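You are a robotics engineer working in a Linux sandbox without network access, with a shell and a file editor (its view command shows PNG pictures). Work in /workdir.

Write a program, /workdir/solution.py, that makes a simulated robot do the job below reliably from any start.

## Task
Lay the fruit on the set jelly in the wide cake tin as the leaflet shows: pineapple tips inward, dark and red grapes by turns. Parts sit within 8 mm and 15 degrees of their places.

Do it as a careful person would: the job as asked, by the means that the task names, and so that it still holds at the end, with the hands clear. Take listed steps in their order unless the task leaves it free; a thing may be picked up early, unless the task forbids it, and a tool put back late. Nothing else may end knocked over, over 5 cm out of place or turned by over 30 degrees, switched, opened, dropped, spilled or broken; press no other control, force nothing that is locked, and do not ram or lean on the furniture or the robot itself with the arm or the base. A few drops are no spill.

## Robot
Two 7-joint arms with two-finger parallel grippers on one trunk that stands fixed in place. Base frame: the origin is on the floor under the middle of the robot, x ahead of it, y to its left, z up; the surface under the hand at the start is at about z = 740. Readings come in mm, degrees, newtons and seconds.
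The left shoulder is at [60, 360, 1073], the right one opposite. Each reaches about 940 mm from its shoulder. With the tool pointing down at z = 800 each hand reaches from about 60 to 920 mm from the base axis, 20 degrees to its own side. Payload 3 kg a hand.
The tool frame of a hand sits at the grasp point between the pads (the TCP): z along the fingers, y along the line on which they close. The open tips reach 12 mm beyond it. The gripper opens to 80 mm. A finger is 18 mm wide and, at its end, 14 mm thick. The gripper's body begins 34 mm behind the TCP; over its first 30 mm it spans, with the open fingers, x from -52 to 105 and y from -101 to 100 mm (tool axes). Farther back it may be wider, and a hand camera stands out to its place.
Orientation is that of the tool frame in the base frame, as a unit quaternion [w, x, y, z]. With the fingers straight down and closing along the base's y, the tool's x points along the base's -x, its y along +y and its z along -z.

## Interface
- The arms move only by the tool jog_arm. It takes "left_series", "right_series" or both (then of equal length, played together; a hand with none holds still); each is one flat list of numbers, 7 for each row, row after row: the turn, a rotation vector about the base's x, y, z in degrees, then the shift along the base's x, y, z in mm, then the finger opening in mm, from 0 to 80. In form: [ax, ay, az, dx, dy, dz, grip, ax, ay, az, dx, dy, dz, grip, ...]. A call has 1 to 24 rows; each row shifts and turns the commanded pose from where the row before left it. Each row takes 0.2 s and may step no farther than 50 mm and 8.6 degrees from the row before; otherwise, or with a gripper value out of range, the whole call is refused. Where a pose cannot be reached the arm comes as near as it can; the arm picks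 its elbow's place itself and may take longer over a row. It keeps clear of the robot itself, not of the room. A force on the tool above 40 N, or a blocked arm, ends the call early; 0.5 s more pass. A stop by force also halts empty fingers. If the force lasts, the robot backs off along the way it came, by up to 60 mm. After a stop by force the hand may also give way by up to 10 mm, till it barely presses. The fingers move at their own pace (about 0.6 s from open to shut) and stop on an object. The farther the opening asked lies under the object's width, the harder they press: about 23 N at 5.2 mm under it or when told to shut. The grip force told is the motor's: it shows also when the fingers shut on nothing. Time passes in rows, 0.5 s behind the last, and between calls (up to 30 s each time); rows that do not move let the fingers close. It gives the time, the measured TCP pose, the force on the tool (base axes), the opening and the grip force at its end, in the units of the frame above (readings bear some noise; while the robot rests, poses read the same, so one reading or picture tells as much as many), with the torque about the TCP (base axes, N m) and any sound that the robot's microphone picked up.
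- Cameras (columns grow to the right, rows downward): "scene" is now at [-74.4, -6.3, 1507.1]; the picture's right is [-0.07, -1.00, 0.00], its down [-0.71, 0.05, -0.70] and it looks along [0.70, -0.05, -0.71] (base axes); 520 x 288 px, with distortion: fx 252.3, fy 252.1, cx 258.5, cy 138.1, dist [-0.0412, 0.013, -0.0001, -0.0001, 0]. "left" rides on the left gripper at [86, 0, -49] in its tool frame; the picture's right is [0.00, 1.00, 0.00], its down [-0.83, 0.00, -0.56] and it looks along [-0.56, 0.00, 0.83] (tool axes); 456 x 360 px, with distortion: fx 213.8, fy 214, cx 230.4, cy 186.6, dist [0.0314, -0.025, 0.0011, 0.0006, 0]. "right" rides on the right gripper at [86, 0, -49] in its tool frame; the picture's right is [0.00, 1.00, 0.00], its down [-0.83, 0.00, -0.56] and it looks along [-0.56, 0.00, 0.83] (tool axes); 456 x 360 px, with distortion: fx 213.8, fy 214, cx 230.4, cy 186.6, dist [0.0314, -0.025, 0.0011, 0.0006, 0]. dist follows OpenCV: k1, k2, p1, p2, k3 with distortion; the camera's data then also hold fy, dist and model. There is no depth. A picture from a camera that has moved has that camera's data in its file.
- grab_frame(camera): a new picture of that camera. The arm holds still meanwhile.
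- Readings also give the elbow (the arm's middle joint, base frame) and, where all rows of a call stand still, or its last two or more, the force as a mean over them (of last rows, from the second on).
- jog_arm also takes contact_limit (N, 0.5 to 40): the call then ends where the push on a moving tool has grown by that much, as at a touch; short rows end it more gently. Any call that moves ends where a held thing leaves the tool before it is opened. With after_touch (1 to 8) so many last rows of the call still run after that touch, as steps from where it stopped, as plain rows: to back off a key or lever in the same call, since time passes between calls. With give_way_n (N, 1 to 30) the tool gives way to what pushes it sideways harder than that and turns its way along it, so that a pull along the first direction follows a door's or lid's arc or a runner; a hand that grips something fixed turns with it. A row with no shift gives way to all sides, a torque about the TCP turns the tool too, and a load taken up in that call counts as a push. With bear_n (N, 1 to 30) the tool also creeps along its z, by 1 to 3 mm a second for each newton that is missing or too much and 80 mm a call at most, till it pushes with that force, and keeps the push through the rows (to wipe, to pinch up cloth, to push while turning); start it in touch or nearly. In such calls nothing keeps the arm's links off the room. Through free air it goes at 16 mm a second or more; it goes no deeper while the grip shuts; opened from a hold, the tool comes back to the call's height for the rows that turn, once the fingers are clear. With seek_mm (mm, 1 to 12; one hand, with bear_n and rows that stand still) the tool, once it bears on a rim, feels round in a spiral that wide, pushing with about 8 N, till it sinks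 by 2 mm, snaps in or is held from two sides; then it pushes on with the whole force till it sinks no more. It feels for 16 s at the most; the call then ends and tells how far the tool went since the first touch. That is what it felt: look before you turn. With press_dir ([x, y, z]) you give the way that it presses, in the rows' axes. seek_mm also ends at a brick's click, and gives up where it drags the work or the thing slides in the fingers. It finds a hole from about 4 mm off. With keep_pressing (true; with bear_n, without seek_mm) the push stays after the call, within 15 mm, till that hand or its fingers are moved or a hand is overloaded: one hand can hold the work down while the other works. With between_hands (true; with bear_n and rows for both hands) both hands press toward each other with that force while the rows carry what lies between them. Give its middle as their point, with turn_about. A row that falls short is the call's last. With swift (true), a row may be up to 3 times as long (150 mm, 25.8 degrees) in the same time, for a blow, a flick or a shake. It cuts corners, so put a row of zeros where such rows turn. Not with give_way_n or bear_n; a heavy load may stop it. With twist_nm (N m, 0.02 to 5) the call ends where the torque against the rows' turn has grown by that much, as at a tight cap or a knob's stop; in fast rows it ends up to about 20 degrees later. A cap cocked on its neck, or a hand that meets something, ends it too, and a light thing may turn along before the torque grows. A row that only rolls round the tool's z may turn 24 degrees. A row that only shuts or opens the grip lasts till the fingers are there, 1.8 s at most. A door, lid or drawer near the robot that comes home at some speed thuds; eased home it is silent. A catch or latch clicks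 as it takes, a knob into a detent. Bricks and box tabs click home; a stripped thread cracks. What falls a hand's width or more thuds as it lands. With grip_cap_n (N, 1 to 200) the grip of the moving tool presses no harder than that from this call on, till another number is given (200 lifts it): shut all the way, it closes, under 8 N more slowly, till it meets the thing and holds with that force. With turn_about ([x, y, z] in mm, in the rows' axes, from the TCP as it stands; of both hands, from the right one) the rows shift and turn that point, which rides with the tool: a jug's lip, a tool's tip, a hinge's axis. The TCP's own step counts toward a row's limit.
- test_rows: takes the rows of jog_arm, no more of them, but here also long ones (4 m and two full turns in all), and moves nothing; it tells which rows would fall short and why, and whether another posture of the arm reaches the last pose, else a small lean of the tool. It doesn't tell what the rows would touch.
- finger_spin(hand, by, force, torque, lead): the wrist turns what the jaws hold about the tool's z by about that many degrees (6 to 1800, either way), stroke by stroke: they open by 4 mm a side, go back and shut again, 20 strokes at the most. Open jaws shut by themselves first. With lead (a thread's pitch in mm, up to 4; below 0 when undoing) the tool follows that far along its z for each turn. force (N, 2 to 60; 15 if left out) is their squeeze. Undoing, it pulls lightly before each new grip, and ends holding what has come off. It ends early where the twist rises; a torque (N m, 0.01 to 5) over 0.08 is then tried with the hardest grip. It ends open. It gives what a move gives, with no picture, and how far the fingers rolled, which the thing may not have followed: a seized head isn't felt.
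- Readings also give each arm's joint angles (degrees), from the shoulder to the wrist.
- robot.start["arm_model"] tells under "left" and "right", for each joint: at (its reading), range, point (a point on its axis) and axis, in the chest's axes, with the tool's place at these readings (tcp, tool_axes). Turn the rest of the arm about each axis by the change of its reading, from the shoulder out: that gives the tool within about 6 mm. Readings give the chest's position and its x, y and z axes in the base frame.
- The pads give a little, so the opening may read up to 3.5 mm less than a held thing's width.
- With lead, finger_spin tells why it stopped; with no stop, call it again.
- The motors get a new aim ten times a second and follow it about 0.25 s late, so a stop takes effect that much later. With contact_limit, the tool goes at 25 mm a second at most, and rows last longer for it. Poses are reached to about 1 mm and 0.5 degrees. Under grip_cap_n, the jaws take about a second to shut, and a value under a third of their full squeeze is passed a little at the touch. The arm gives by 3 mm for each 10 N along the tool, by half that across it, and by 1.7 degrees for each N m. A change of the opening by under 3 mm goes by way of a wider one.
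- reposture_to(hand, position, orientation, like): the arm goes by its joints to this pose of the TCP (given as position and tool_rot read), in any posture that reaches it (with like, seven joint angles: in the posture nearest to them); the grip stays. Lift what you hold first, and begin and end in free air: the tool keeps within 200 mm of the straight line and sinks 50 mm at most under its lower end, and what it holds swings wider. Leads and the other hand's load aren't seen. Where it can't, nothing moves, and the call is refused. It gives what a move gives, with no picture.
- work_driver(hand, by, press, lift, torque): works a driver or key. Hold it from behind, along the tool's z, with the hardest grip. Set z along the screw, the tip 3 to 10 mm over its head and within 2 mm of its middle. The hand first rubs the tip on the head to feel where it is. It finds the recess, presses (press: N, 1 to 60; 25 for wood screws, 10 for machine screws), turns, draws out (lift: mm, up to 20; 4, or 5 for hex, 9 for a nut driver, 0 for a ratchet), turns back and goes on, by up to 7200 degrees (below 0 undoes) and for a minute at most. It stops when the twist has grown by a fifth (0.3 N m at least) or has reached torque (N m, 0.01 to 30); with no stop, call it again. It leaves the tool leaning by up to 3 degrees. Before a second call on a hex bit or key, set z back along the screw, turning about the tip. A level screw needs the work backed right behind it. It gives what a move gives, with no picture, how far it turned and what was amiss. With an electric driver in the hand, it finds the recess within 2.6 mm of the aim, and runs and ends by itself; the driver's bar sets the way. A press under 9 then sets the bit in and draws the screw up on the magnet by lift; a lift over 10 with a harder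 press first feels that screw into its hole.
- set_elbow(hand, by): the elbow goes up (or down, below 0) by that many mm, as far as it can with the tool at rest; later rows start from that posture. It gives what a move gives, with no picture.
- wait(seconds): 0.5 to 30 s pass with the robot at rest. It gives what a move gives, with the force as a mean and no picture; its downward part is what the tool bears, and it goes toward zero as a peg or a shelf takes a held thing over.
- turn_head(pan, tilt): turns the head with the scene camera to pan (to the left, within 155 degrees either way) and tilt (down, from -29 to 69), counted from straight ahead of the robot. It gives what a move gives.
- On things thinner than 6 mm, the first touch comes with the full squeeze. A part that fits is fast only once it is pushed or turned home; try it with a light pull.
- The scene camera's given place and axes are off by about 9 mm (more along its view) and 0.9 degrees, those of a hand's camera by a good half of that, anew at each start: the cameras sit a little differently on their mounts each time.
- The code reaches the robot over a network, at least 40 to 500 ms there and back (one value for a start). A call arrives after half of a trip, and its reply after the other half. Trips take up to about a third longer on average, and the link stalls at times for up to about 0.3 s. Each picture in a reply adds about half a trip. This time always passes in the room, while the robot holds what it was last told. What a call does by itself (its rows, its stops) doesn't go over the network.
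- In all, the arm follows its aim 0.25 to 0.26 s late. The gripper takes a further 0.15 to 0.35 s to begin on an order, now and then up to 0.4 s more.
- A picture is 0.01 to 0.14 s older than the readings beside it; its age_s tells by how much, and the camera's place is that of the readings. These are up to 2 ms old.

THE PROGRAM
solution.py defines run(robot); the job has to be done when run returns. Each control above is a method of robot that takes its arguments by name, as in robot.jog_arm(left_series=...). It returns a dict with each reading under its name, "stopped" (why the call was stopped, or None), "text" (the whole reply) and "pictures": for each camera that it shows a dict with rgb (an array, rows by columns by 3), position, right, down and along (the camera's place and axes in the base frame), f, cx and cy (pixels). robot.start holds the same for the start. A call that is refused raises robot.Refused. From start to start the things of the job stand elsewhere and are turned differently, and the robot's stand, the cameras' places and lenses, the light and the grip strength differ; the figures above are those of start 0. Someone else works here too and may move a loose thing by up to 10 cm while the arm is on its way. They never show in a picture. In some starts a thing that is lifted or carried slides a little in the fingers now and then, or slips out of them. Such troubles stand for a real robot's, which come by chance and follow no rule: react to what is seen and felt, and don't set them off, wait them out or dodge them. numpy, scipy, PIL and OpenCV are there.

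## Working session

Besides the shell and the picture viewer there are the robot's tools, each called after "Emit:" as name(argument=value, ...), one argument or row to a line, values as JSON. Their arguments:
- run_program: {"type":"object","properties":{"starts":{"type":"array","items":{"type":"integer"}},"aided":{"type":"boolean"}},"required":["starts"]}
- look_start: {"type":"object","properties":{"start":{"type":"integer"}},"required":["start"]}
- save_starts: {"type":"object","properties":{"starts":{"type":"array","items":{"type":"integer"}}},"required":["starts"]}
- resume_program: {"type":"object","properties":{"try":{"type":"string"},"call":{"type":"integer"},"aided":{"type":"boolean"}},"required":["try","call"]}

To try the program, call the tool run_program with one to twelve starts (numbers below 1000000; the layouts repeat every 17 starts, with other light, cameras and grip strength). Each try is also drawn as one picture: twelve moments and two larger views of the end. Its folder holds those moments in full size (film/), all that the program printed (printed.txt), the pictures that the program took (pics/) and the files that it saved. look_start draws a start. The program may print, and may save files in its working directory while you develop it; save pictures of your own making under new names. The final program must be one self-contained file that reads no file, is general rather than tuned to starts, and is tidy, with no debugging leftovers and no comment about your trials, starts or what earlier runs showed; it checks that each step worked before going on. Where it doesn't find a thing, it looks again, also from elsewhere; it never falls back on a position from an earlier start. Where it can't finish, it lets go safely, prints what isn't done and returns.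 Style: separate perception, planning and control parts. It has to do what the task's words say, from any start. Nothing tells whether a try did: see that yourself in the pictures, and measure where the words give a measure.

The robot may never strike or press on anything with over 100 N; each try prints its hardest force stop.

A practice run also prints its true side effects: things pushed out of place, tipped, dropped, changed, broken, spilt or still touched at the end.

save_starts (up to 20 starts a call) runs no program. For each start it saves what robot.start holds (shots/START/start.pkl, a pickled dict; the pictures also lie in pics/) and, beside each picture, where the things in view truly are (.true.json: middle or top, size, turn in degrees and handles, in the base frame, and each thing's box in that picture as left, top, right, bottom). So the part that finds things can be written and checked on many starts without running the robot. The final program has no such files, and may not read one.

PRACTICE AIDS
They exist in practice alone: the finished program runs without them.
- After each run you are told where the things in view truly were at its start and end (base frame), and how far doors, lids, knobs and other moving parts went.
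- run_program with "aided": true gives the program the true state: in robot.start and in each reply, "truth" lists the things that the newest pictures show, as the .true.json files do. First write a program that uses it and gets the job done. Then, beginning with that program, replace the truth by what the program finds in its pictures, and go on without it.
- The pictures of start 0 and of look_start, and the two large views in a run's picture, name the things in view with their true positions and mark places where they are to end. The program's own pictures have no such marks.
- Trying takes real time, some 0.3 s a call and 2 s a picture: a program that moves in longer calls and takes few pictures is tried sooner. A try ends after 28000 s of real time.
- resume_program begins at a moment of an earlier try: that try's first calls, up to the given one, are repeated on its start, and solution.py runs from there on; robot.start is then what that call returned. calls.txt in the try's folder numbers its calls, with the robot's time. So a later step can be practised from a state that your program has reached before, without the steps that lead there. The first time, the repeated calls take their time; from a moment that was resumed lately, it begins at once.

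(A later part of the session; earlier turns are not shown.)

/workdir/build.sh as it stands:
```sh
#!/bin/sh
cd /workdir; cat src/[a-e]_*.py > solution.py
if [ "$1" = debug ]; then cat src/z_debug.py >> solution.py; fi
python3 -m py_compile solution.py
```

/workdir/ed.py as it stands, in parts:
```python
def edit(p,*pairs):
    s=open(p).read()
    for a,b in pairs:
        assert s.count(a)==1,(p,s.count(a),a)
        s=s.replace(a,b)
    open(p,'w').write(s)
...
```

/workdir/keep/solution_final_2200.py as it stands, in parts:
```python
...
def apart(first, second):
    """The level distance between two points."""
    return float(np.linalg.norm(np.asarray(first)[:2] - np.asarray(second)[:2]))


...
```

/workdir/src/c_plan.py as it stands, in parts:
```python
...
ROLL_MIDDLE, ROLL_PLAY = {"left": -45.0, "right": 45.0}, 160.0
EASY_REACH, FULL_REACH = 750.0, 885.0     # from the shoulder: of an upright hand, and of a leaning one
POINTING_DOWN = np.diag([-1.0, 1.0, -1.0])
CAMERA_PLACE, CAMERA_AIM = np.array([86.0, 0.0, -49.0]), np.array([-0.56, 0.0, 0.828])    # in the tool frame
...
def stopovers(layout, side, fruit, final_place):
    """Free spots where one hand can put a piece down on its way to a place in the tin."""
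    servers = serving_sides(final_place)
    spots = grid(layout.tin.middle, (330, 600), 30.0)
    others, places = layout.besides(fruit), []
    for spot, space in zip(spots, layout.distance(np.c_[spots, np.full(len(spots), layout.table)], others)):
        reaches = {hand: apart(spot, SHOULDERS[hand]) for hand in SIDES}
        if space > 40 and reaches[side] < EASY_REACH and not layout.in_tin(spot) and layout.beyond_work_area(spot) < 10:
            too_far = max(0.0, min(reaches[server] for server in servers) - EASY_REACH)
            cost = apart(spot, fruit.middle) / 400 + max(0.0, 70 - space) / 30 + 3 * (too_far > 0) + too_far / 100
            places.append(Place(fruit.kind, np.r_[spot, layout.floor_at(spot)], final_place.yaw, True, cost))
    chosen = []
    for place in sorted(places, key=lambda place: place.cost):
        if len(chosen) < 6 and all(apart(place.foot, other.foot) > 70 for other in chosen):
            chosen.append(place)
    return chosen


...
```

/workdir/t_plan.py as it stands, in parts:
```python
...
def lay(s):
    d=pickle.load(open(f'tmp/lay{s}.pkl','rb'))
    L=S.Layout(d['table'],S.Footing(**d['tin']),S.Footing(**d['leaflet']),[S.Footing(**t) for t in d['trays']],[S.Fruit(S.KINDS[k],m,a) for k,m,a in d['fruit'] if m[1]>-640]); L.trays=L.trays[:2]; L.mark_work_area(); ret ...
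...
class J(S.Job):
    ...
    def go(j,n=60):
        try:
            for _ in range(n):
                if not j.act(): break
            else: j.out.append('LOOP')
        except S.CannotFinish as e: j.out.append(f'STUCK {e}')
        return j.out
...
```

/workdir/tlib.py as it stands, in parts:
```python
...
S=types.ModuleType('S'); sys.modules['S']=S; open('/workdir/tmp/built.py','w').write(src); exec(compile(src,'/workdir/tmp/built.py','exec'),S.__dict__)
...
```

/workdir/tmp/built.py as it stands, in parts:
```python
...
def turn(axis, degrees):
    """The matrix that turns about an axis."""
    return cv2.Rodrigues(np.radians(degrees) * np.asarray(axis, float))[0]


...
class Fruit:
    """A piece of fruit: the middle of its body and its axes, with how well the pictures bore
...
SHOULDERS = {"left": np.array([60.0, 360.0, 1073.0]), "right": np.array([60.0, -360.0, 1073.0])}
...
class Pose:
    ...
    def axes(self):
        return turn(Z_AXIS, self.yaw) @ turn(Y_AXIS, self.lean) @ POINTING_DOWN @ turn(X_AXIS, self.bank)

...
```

```bash
cd /workdir; sed -n 60,290p runs/032_start1036/calls.txt | awk '{printf "%s %s %s | ", $1,$2,$4; if (NR%6==0) print ""}'
```

```text
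60 96.8 grab_frame | 61 125.7 test_rows | 62 127.8 jog_arm | 63 128.1 grab_frame | 64 128.5 test_rows | 65 132.6 jog_arm | 
66 132.9 grab_frame | 67 133.3 test_rows | 68 137.4 jog_arm | 69 137.8 grab_frame | 70 138.8 test_rows | 71 139.1 test_rows | 
72 142.6 jog_arm | 73 142.9 grab_frame | 74 143.3 test_rows | 75 143.5 test_rows | 76 147.9 jog_arm | 77 150.8 jog_arm | 
78 152.3 jog_arm | 79 155.9 jog_arm | 80 156.1 grab_frame | 81 160.7 jog_arm | 82 162.7 jog_arm | 83 164.2 jog_arm | 
84 164.4 grab_frame | 85 164.9 test_rows | 86 166.4 jog_arm | 87 166.6 grab_frame | 88 167.0 test_rows | 89 171.2 jog_arm | 
90 171.4 grab_frame | 91 171.8 test_rows | 92 175.9 jog_arm | 93 176.1 grab_frame | 94 177.1 test_rows | 95 177.4 test_rows | 
96 179.8 jog_arm | 97 180.0 grab_frame | 98 180.4 test_rows | 99 180.6 test_rows | 100 182.7 jog_arm | 101 187.4 jog_arm | 
102 190.9 jog_arm | 103 192.5 jog_arm | 104 195.1 jog_arm | 105 195.3 grab_frame | 106 196.6 jog_arm | 107 201.3 jog_arm | 
108 203.2 jog_arm | 109 204.8 jog_arm | 110 205.0 grab_frame | 111 205.5 test_rows | 112 205.7 test_rows | 113 209.3 jog_arm | 
114 209.6 grab_frame | 115 209.9 test_rows | 116 210.2 test_rows | 117 211.5 jog_arm | 118 215.9 jog_arm | 119 219.3 jog_arm | 
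120 220.8 jog_arm | 121 224.3 jog_arm | 122 224.5 grab_frame | 123 228.8 jog_arm | 124 230.8 jog_arm | 125 232.5 jog_arm | 
126 232.7 grab_frame | 127 233.2 test_rows | 128 233.4 test_rows | 129 237.6 jog_arm | 130 237.8 grab_frame | 131 238.3 test_rows | 
132 238.5 test_rows | 133 239.9 jog_arm | 134 244.2 jog_arm | 135 247.4 jog_arm | 136 249.5 jog_arm | 137 250.5 jog_arm | 
138 255.2 wait | 139 257.0 jog_arm | 140 257.2 test_rows | 141 259.9 jog_arm | 142 260.1 grab_frame | 143 260.4 test_rows | 
144 264.6 jog_arm | 145 264.9 grab_frame | 146 265.2 test_rows | 147 269.0 jog_arm | 148 269.2 grab_frame | 149 269.6 test_rows | 
150 271.4 jog_arm | 151 271.7 grab_frame | 152 272.1 test_rows | 153 276.2 jog_arm | 154 276.4 grab_frame | 155 276.8 test_rows | 
156 281.0 jog_arm | 157 281.2 grab_frame | 158 283.8 test_rows | 159 284.1 test_rows | 160 285.7 jog_arm | 161 286.0 grab_frame | 
162 286.7 test_rows | 163 287.0 test_rows | 164 289.3 jog_arm | 165 293.8 jog_arm | 166 297.2 jog_arm | 167 298.8 jog_arm | 
168 301.3 jog_arm | 169 307.4 jog_arm | 170 309.3 jog_arm | 171 310.9 jog_arm | 172 311.1 grab_frame | 173 311.4 test_rows | 
174 312.9 jog_arm | 175 313.1 test_rows | 176 314.2 jog_arm | 177 314.5 test_rows | 178 314.7 test_rows | 179 315.0 test_rows | 
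180 315.2 test_rows | 181 315.5 test_rows | 182 321.0 jog_arm | 183 322.1 jog_arm | 184 322.4 grab_frame | 185 322.8 test_rows | 
186 327.0 jog_arm | 187 327.3 grab_frame | 188 327.6 test_rows | 189 331.8 jog_arm | 190 332.0 grab_frame | 191 334.7 test_rows | 
192 334.9 test_rows | 193 338.1 jog_arm | 194 338.3 grab_frame | 195 339.1 test_rows | 196 339.3 test_rows | 197 343.7 jog_arm | 
198 347.7 jog_arm | 199 349.3 jog_arm | 200 351.9 jog_arm | 201 357.8 jog_arm | 202 359.5 jog_arm | 203 361.1 jog_arm | 
204 361.4 grab_frame | 205 361.7 test_rows | 206 364.4 jog_arm | 207 364.7 grab_frame | 208 365.1 test_rows | 209 369.2 jog_arm | 
210 369.5 grab_frame | 211 369.8 test_rows | 212 373.6 jog_arm | 213 373.8 grab_frame | 214 376.5 test_rows | 215 376.7 test_rows | 
216 381.8 jog_arm | 217 382.0 grab_frame | 218 382.7 test_rows | 219 383.0 test_rows | 220 387.3 jog_arm | 221 390.4 jog_arm | 
222 392.0 jog_arm | 223 395.9 jog_arm | 224 401.9 jog_arm | 225 403.9 jog_arm | 226 405.4 jog_arm | 227 405.6 grab_frame | 
228 406.0 test_rows | 229 408.7 jog_arm | 230 408.9 grab_frame | 231 409.3 test_rows | 232 413.5 jog_arm | 233 413.7 grab_frame | 
234 414.1 test_rows | 235 417.8 jog_arm | 236 418.1 grab_frame | 237 420.0 test_rows | 238 420.3 test_rows | 239 425.1 jog_arm | 
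240 425.4 grab_frame | 241 425.9 test_rows | 242 426.1 test_rows | 243 427.9 jog_arm | 244 432.3 jog_arm | 245 435.9 jog_arm | 
246 437.5 jog_arm | 247 439.6 jog_arm | 248 439.9 grab_frame | 249 444.3 jog_arm | 250 446.2 jog_arm | 251 447.8 jog_arm | 
252 448.0 grab_frame | 253 448.5 test_rows | 254 448.8 test_rows | 255 451.1 jog_arm | 256 451.3 grab_frame | 257 451.7 test_rows | 
258 452.0 test_rows | 259 456.4 jog_arm | 260 460.3 jog_arm | 261 462.0 jog_arm | 262 464.8 jog_arm | 263 465.0 grab_frame | 
264 469.8 jog_arm | 265 471.8 jog_arm | 266 473.3 jog_arm | 267 473.5 grab_frame | 268 473.9 test_rows | 269 474.2 test_rows | 
270 478.2 jog_arm | 271 478.4 grab_frame | 272 478.8 test_rows | 273 479.1 test_rows | 274 484.0 jog_arm | 275 485.1 jog_arm | 
276 488.1 jog_arm | 277 490.4 jog_arm | 278 495.1 wait | 279 497.8 jog_arm | 280 498.1 test_rows | 281 501.4 jog_arm | 
282 501.6 grab_frame | 283 502.0 test_rows | 284 506.2 jog_arm | 285 506.4 grab_frame | 286 506.8 test_rows | 287 510.9 jog_arm | 
288 511.1 grab_frame | 289 511.8 test_rows | 290 513.6 jog_arm | 
```

View /workdir/runs/032_start1036/film.png

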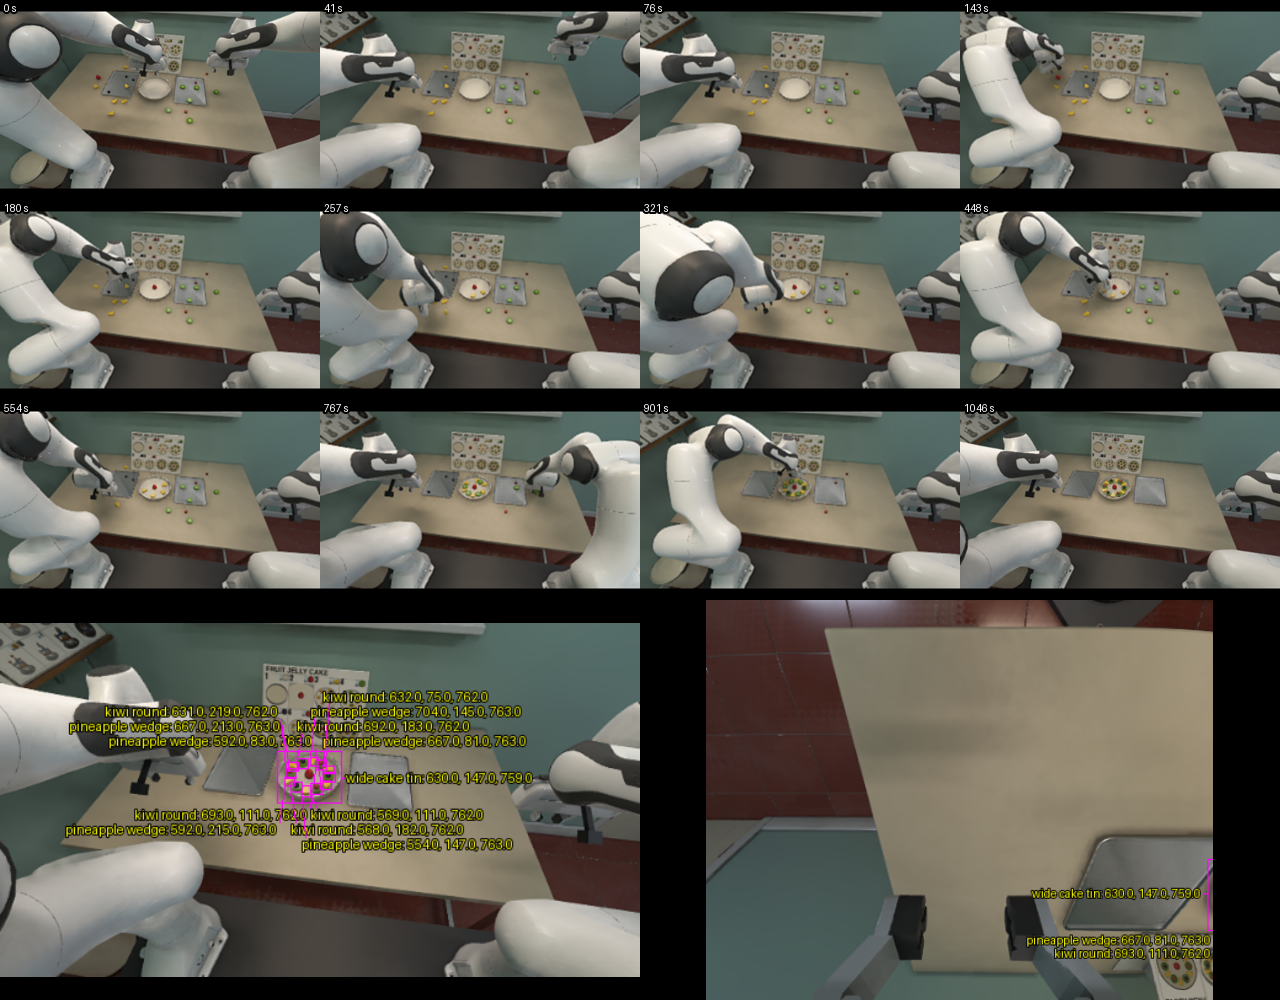

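```bash
cd /workdir; cmp solution.py keep/solution_final_2200.py && echo same
cat > solution.py <<'EOF'
def run(robot):
    print(robot.start["text"])
    r = robot.wait(seconds=1)
    print(r["text"])
    robot.grab_frame(camera="scene")
EOF
```

```text
same
```

Emit:
resume_program(
  try="032_start1036",
  call=174,
)

```text
start 1036: the program ran to its end; ended at 315 s after 2 calls; force stops 0; side effects: none; picture: runs/033_start1036/film.png
truly, at the start (base frame, mm): wide cake tin middle [628.0, 147.0, 759.0], turned -90.0 degrees; pineapple wedge middle [372.0, 395.0, 747.0], turned -67.0 degrees; kiwi round middle [553.0, -112.0, 750.0], turned 92.0 degrees; pineapple wedge middle [626.0, 364.0, 751.0], turned -138.0 degrees; kiwi round middle [683.0, -166.0, 750.0], turned -23.0 degrees; pineapple wedge middle [854.0, 437.0, 747.0], turned 71.0 degrees; kiwi round middle [677.0, -61.0, 750.0], turned 102.0 degrees; pineapple wedge middle [483.0, 337.0, 747.0], turned 123.0 degrees; kiwi round middle [452.0, 26.0, 746.0], turned 86.0 degrees; pineapple wedge middle [594.0, 601.0, 747.0], turned -120.0 degrees; kiwi round middle [662.0, -312.0, 746.0], turned 25.0 degrees; pineapple wedge middle [475.0, 403.0, 747.0], turned 145.0 degrees; kiwi round middle [391.0, -113.0, 746.0], turned -50.0 degrees; dark grape half middle [736.0, 398.0, 752.0], turned 61.0 degrees; red grape half middle [456.0, -89.0, 748.0], turned 50.0 degrees; dark grape half middle [554.0, 479.0, 752.0], turned 37.0 degrees
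truly, at the end (base frame, mm): wide cake tin middle [628.0, 147.0, 759.0], turned -90.0 degrees; kiwi round middle [553.0, -112.0, 750.0], turned 92.0 degrees; pineapple wedge middle [590.0, 83.0, 763.0], turned -121.0 degrees; kiwi round middle [683.0, -166.0, 750.0], turned -23.0 degrees; pineapple wedge middle [854.0, 437.0, 747.0], turned 71.0 degrees; kiwi round middle [677.0, -61.0, 750.0], turned 102.0 degrees; pineapple wedge middle [483.0, 337.0, 747.0], turned 123.0 degrees; kiwi round middle [452.0, 26.0, 746.0], turned 86.0 degrees; kiwi round middle [662.0, -312.0, 746.0], turned 25.0 degrees; pineapple wedge middle [475.0, 403.0, 747.0], turned 145.0 degrees; kiwi round middle [391.0, -113.0, 746.0], turned -50.0 degrees; dark grape half middle [736.0, 398.0, 752.0], turned 61.0 degrees; red grape half middle [456.0, -89.0, 748.0], turned 50.0 degrees; dark grape half middle [554.0, 479.0, 752.0], turned 37.0 degrees; red grape half middle [738.0, -163.0, 752.0], turned 6.0 degrees; dark grape half middle [705.0, 332.0, 752.0], turned -89.0 degrees
time: 312.9
left_position: [391.6, 302.1, 833.7]
left_tool_rot: [-0.118, 0.882, 0.32, 0.325]
left_force: [0.0, 0.2, -0.8]
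left_wrist_torque: [-0.06, -0.03, -0.06]
left_gripper_width: 79.9
left_grasp_force: 0.0
left_joint angles: [-65.5, -47.8, 97.6, 173.3, -34.8, -13.3, -65.7]
left_elbow: [34.8, 107.5, 1275.7]
left hand out of reach, approached as far as the arm can: row 4 (row 4: the arm would meet the robot's body; short by 3.0 mm and 7.0 degrees)
right_position: [350.3, -450.0, 1001.2]
right_tool_rot: [0.002, 0.001, 1.0, 0.003]
right_force: [0.0, 1.1, 0.5]
right_wrist_torque: [-0.06, -0.01, 0.0]
right_gripper_width: 79.9
right_grasp_force: 0.1
right_joint angles: [3.3, -43.4, -22.6, 166.1, -18.1, 56.2, -3.1]
right_elbow: [-99.6, -403.0, 1353.1]
left joints allow a turn about the tool's z of: [0.0, -180.0]
chest position: [0.2, 0.5, 1072.9]
chest axes: [[1.0, 0.0001, -0.0001], [-0.0001, 1.0, -0.0005], [0.0001, 0.0005, 1.0]]
head pan, tilt: [7.5, 50.3]
stops so far: 1
stopped in row 4 (left hand): the arm was blocked (arm near the robot's body); the commanded pose is now the measured one
time: 314.6
left_position: [391.2, 301.1, 833.9]
left_tool_rot: [-0.119, 0.882, 0.319, 0.326]
left_force: [-0.6, -0.4, -0.5]
left_mean force: [-0.03, -0.01, 0.04]
left_wrist_torque: [0.03, -0.02, 0.01]
left_gripper_width: 79.9
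left_grasp_force: 0.1
left_joint angles: [-65.3, -47.9, 97.7, 173.3, -34.8, -13.3, -65.7]
left_elbow: [34.2, 107.9, 1278.4]
right_position: [350.1, -450.9, 1001.2]
right_tool_rot: [0.003, 0.002, 1.0, 0.003]
right_force: [-0.9, 0.0, -0.4]
right_mean force: [0.2, -0.09, -0.03]
right_wrist_torque: [0.02, 0.0, -0.01]
right_gripper_width: 79.9
right_grasp_force: 0.0
right_joint angles: [3.3, -43.5, -22.7, 166.1, -18.1, 56.2, -3.2]
right_elbow: [-99.6, -403.0, 1353.1]
chest position: [-0.0, -0.1, 1073.0]
chest axes: [[1.0, 0.0, 0.0], [0.0, 1.0, 0.0], [0.0, 0.0, 1.0]]
head pan, tilt: [7.4, 50.3]
stops so far: 1
```

```bash
cd /workdir; ./build.sh; md5sum solution.py; ls runs | tail -3
```

```text
99fb50f6d27697be468d566a5e518a35  solution.py
032_start1035
032_start1036
033_start1036
```

```bash
cd /workdir; cp -r src keep/src_2200; cat ed.py; python3 - <<'EOF'
from ed import edit
edit('src/c_plan.py',
 ("EASY_REACH, FULL_REACH = 750.0, 885.0     # from the shoulder: of an upright hand, and of a leaning one\n",
  "EASY_REACH, FULL_REACH = 750.0, 885.0     # from the shoulder: of an upright hand, and of a leaning one\n"
  "CRAMPED_REACH = 480.0                     # nearer than this, a leaning hand swings the elbow toward the trunk\n"),
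 ("""            cost = apart(spot, fruit.middle) / 400 + max(0.0, 70 - space) / 30 + 3 * (too_far > 0) + too_far / 100
""",
  """            too_near = max(0.0, CRAMPED_REACH - reaches[side])
            cost = (apart(spot, fruit.middle) / 400 + max(0.0, 70 - space) / 30
                    + 3 * (too_far > 0) + too_far / 100 + too_near / 60)
"""))
EOF
./build.sh; diff solution.py keep/solution_final_2200.py; ls tmp/lay*.pkl | wc -l; sed -n 1,40p t_plan.py
```

```text
def edit(p,*pairs):
    s=open(p).read()
    for a,b in pairs:
        assert s.count(a)==1,(p,s.count(a),a)
        s=s.replace(a,b)
    open(p,'w').write(s)
def between(p,a,b,new):
    s=open(p).read(); i=s.index(a); j=s.index(b,i) if b else len(s); open(p,'w').write(s[:i]+new+s[j:])
905d904
< CRAMPED_REACH = 480.0                     # nearer than this, a leaning hand swings the elbow toward the trunk
1333,1335c1332
<             too_near = max(0.0, CRAMPED_REACH - reaches[side])
<             cost = (apart(spot, fruit.middle) / 400 + max(0.0, 70 - space) / 30
<                     + 3 * (too_far > 0) + too_far / 100 + too_near / 60)
---
>             cost = apart(spot, fruit.middle) / 400 + max(0.0, 70 - space) / 30 + 3 * (too_far > 0) + too_far / 100
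17
from tlib import *
import time
def lay(s):
    d=pickle.load(open(f'tmp/lay{s}.pkl','rb'))
    L=S.Layout(d['table'],S.Footing(**d['tin']),S.Footing(**d['leaflet']),[S.Footing(**t) for t in d['trays']],[S.Fruit(S.KINDS[k],m,a) for k,m,a in d['fruit'] if m[1]>-640]); L.trays=L.trays[:2]; L.mark_work_area(); return L
class FA:
    def __init__(s,side): s.side=side; s.pose=S.PARKED[side]; s.load=None; s.shoulder_twist=0
    def can_follow(s,p): return True
def desc(L,g):
    gap=g.pose.position[2]-g.fruit.foot; p=g.pose
    r=S.room(L,[p],S.hand_points(S.width_in_grip(g.held),g.opening),[f for f in L.fruit if f is not g.fruit]); sl=S.arm_slack(g.side,p)
    return g.fruit.kind.name[0]+g.side[0].upper()+('*' if g.for_stopover else '')+(f'/{p.lean:.0f}' if p.lean else '')+(f'b{p.bank:.0f}' if p.bank else '')+(f'o{g.opening:.0f}' if g.opening in(60,80) else '')+(f'^{gap:.0f}' if gap>15 and not p.lean else '')+(f'[{r:.1f},{sl:.0f}]' if r<3 or sl<8 else '')
class J(S.Job):
    def __init__(j,L):
        j.layout=L; j.arms={h:FA(h) for h in S.SIDES}; j.arm=j.arms['left']; j.stopovers_in_a_row=0; j.failed_grips=[]; j.inspected_with=None; j.out=[]
    def park(j): j.arm.pose=S.PARKED[j.arm.side]
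    def inspect_tin(j): j.inspected_with=list(S.open_counts(j.layout))
    def approach(j,g,places,ways):
        j.arm.pose=S.hover(j.layout,g.pose); return j.choose_move([g.fruit],places,ways,[g.side])
    def search(j,k): raise S.CannotFinish('lost')
    def carry(j,g,r):
        L=j.layout; j.out.append(desc(L,g)); f=r.pose.to_base(g.held); L.fruit.remove(g.fruit)
        if g.fruit.tilt>1: j.out[-1]+=f'(t{g.fruit.tilt:.0f}>{f.tilt:.0f}@{r.pose.lean:.0f})'
        if f.tilt<45: f=S.laid_flat(L,f)
        else: f.middle=f.middle+S.Z_AXIS*(L.floor_at(f.middle)-f.foot)
        L.fruit.append(f); j.arm.pose=S.hover(L,r.pose); return f
    def go(j,n=60):
        try:
            for _ in range(n):
                if not j.act(): break
            else: j.out.append('LOOP')
        except S.CannotFinish as e: j.out.append(f'STUCK {e}')
        return j.out
if __name__=='__main__':
  for s in map(int,sys.argv[1:]):
    t0=time.time(); out=J(lay(s)).go()
    print(s,len(out),' '.join(out),'t%.0f'%(time.time()-t0),flush=True)
```

```bash
cd /workdir; cat > t_cramp.py <<'EOF'
from t_plan import *
from multiprocessing import Pool
class K(J):
    def carry(j,g,r):
        for p in (g.pose,r.pose):
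            j.near.append((S.apart(p.position-207*p.axes[:,2],S.SHOULDERS[g.side]),'grip' if p is g.pose else 'release'))
        return super().carry(g,r)
def one(a):
    s,cramped,case=a; S.CRAMPED_REACH=cramped; L=lay(s)
    if case:
        xy,spin=case
        f=min((f for f in L.fruit if f.kind is S.PINEAPPLE),key=lambda f:S.apart(f.middle,xy)); L.fruit.remove(f)
        g=S.Fruit(S.PINEAPPLE,np.r_[xy,0.],S.turn(S.Z_AXIS,spin)@S.turn(S.X_AXIS,90)@S.turn(S.Z_AXIS,-15.7)); g.middle[2]+=L.table-g.foot; L.fruit.append(g)
    j=K(L); j.near=[]; out=j.go(3 if case else 60)
    rel=min(d for d,w in j.near if w=='release'); gr=min(d for d,w in j.near if w=='grip')
    return f"{s} cramped={cramped} {case or ''} n={len(out)} wrist-shoulder grip {gr:.0f} release {rel:.0f} "+(' '.join(out[:2]) if case else ' '.join(o for o in out if '*' in o or 'STUCK' in o or 'LOOP' in o))
jobs=[(16,c,((388.,295.),spin)) for spin in (0,60,120,180,240,300) for c in (0.,480.)]+[(s,480.,None) for s in range(17)]
with Pool(2) as p:
    for line in p.imap(one,jobs): print(line,flush=True)
EOF
OMP_NUM_THREADS=1 timeout 570 python3 t_cramp.py
```

```text
16 cramped=0.0 ((388.0, 295.0), 0) n=3 wrist-shoulder grip 647 release 606 pR*/-28(t90>12@50) sL
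16 cramped=480.0 ((388.0, 295.0), 0) n=3 wrist-shoulder grip 647 release 606 pR*/-28(t90>12@50) sL
16 cramped=0.0 ((388.0, 295.0), 60) n=3 wrist-shoulder grip 428 release 441 pL*/-28(t90>12@50) sL
16 cramped=480.0 ((388.0, 295.0), 60) n=3 wrist-shoulder grip 428 release 606 pL*/-28(t90>12@50) sL
16 cramped=0.0 ((388.0, 295.0), 120) n=3 wrist-shoulder grip 448 release 354 pL*/42(t90>20@-28) sL
16 cramped=480.0 ((388.0, 295.0), 120) n=3 wrist-shoulder grip 448 release 606 pL*/42(t90>20@-28) sL
16 cramped=0.0 ((388.0, 295.0), 180) n=3 wrist-shoulder grip 330 release 441 pL*/-28(t90>12@50) sL
16 cramped=480.0 ((388.0, 295.0), 180) n=3 wrist-shoulder grip 330 release 606 pL*/-28(t90>12@50) sL
16 cramped=0.0 ((388.0, 295.0), 240) n=3 wrist-shoulder grip 685 release 606 pR*/-28(t90>12@50) sL
16 cramped=480.0 ((388.0, 295.0), 240) n=3 wrist-shoulder grip 685 release 606 pR*/-28(t90>12@50) sL
16 cramped=0.0 ((388.0, 295.0), 300) n=3 wrist-shoulder grip 298 release 443 pL*/-14(t90>26@50) sL
16 cramped=480.0 ((388.0, 295.0), 300) n=3 wrist-shoulder grip 298 release 606 pL*/-14(t90>26@50) sL
0 cramped=480.0  n=19 wrist-shoulder grip 468 release 539 
1 cramped=480.0  n=20 wrist-shoulder grip 380 release 539 dL*/45
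2 cramped=480.0  n=20 wrist-shoulder grip 388 release 513 dL*/45
3 cramped=480.0  n=19 wrist-shoulder grip 324 release 494 
4 cramped=480.0  n=19 wrist-shoulder grip 368 release 520 
5 cramped=480.0  n=20 wrist-shoulder grip 416 release 551 pL*/45
6 cramped=480.0  n=20 wrist-shoulder grip 401 release 557 pL*/51[0.9,10]
7 cramped=480.0  n=19 wrist-shoulder grip 349 release 565 
8 cramped=480.0  n=20 wrist-shoulder grip 309 release 496 kR*/51b-7o80
9 cramped=480.0  n=20 wrist-shoulder grip 370 release 489 kR*/45
10 cramped=480.0  n=21 wrist-shoulder grip 388 release 505 pL*o60 pL*/45o60
11 cramped=480.0  n=20 wrist-shoulder grip 316 release 572 kR*b7^19
12 cramped=480.0  n=21 wrist-shoulder grip 347 release 531 pL* pL*/-12b-7o60
13 cramped=480.0  n=19 wrist-shoulder grip 454 release 577 
14 cramped=480.0  n=20 wrist-shoulder grip 362 release 505 sL*/38o60
15 cramped=480.0  n=21 wrist-shoulder grip 377 release 485 pL*/45o60 kR*
16 cramped=480.0  n=20 wrist-shoulder grip 314 release 535 kR*
```

```bash
cd /workdir; ./build.sh; md5sum solution.py; cp solution.py keep/solution_final_2315.py; awk 'length>120' solution.py | wc -l
```

```text
6b883528b599b3ce308a0938ea8d2a35  solution.py
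0
```

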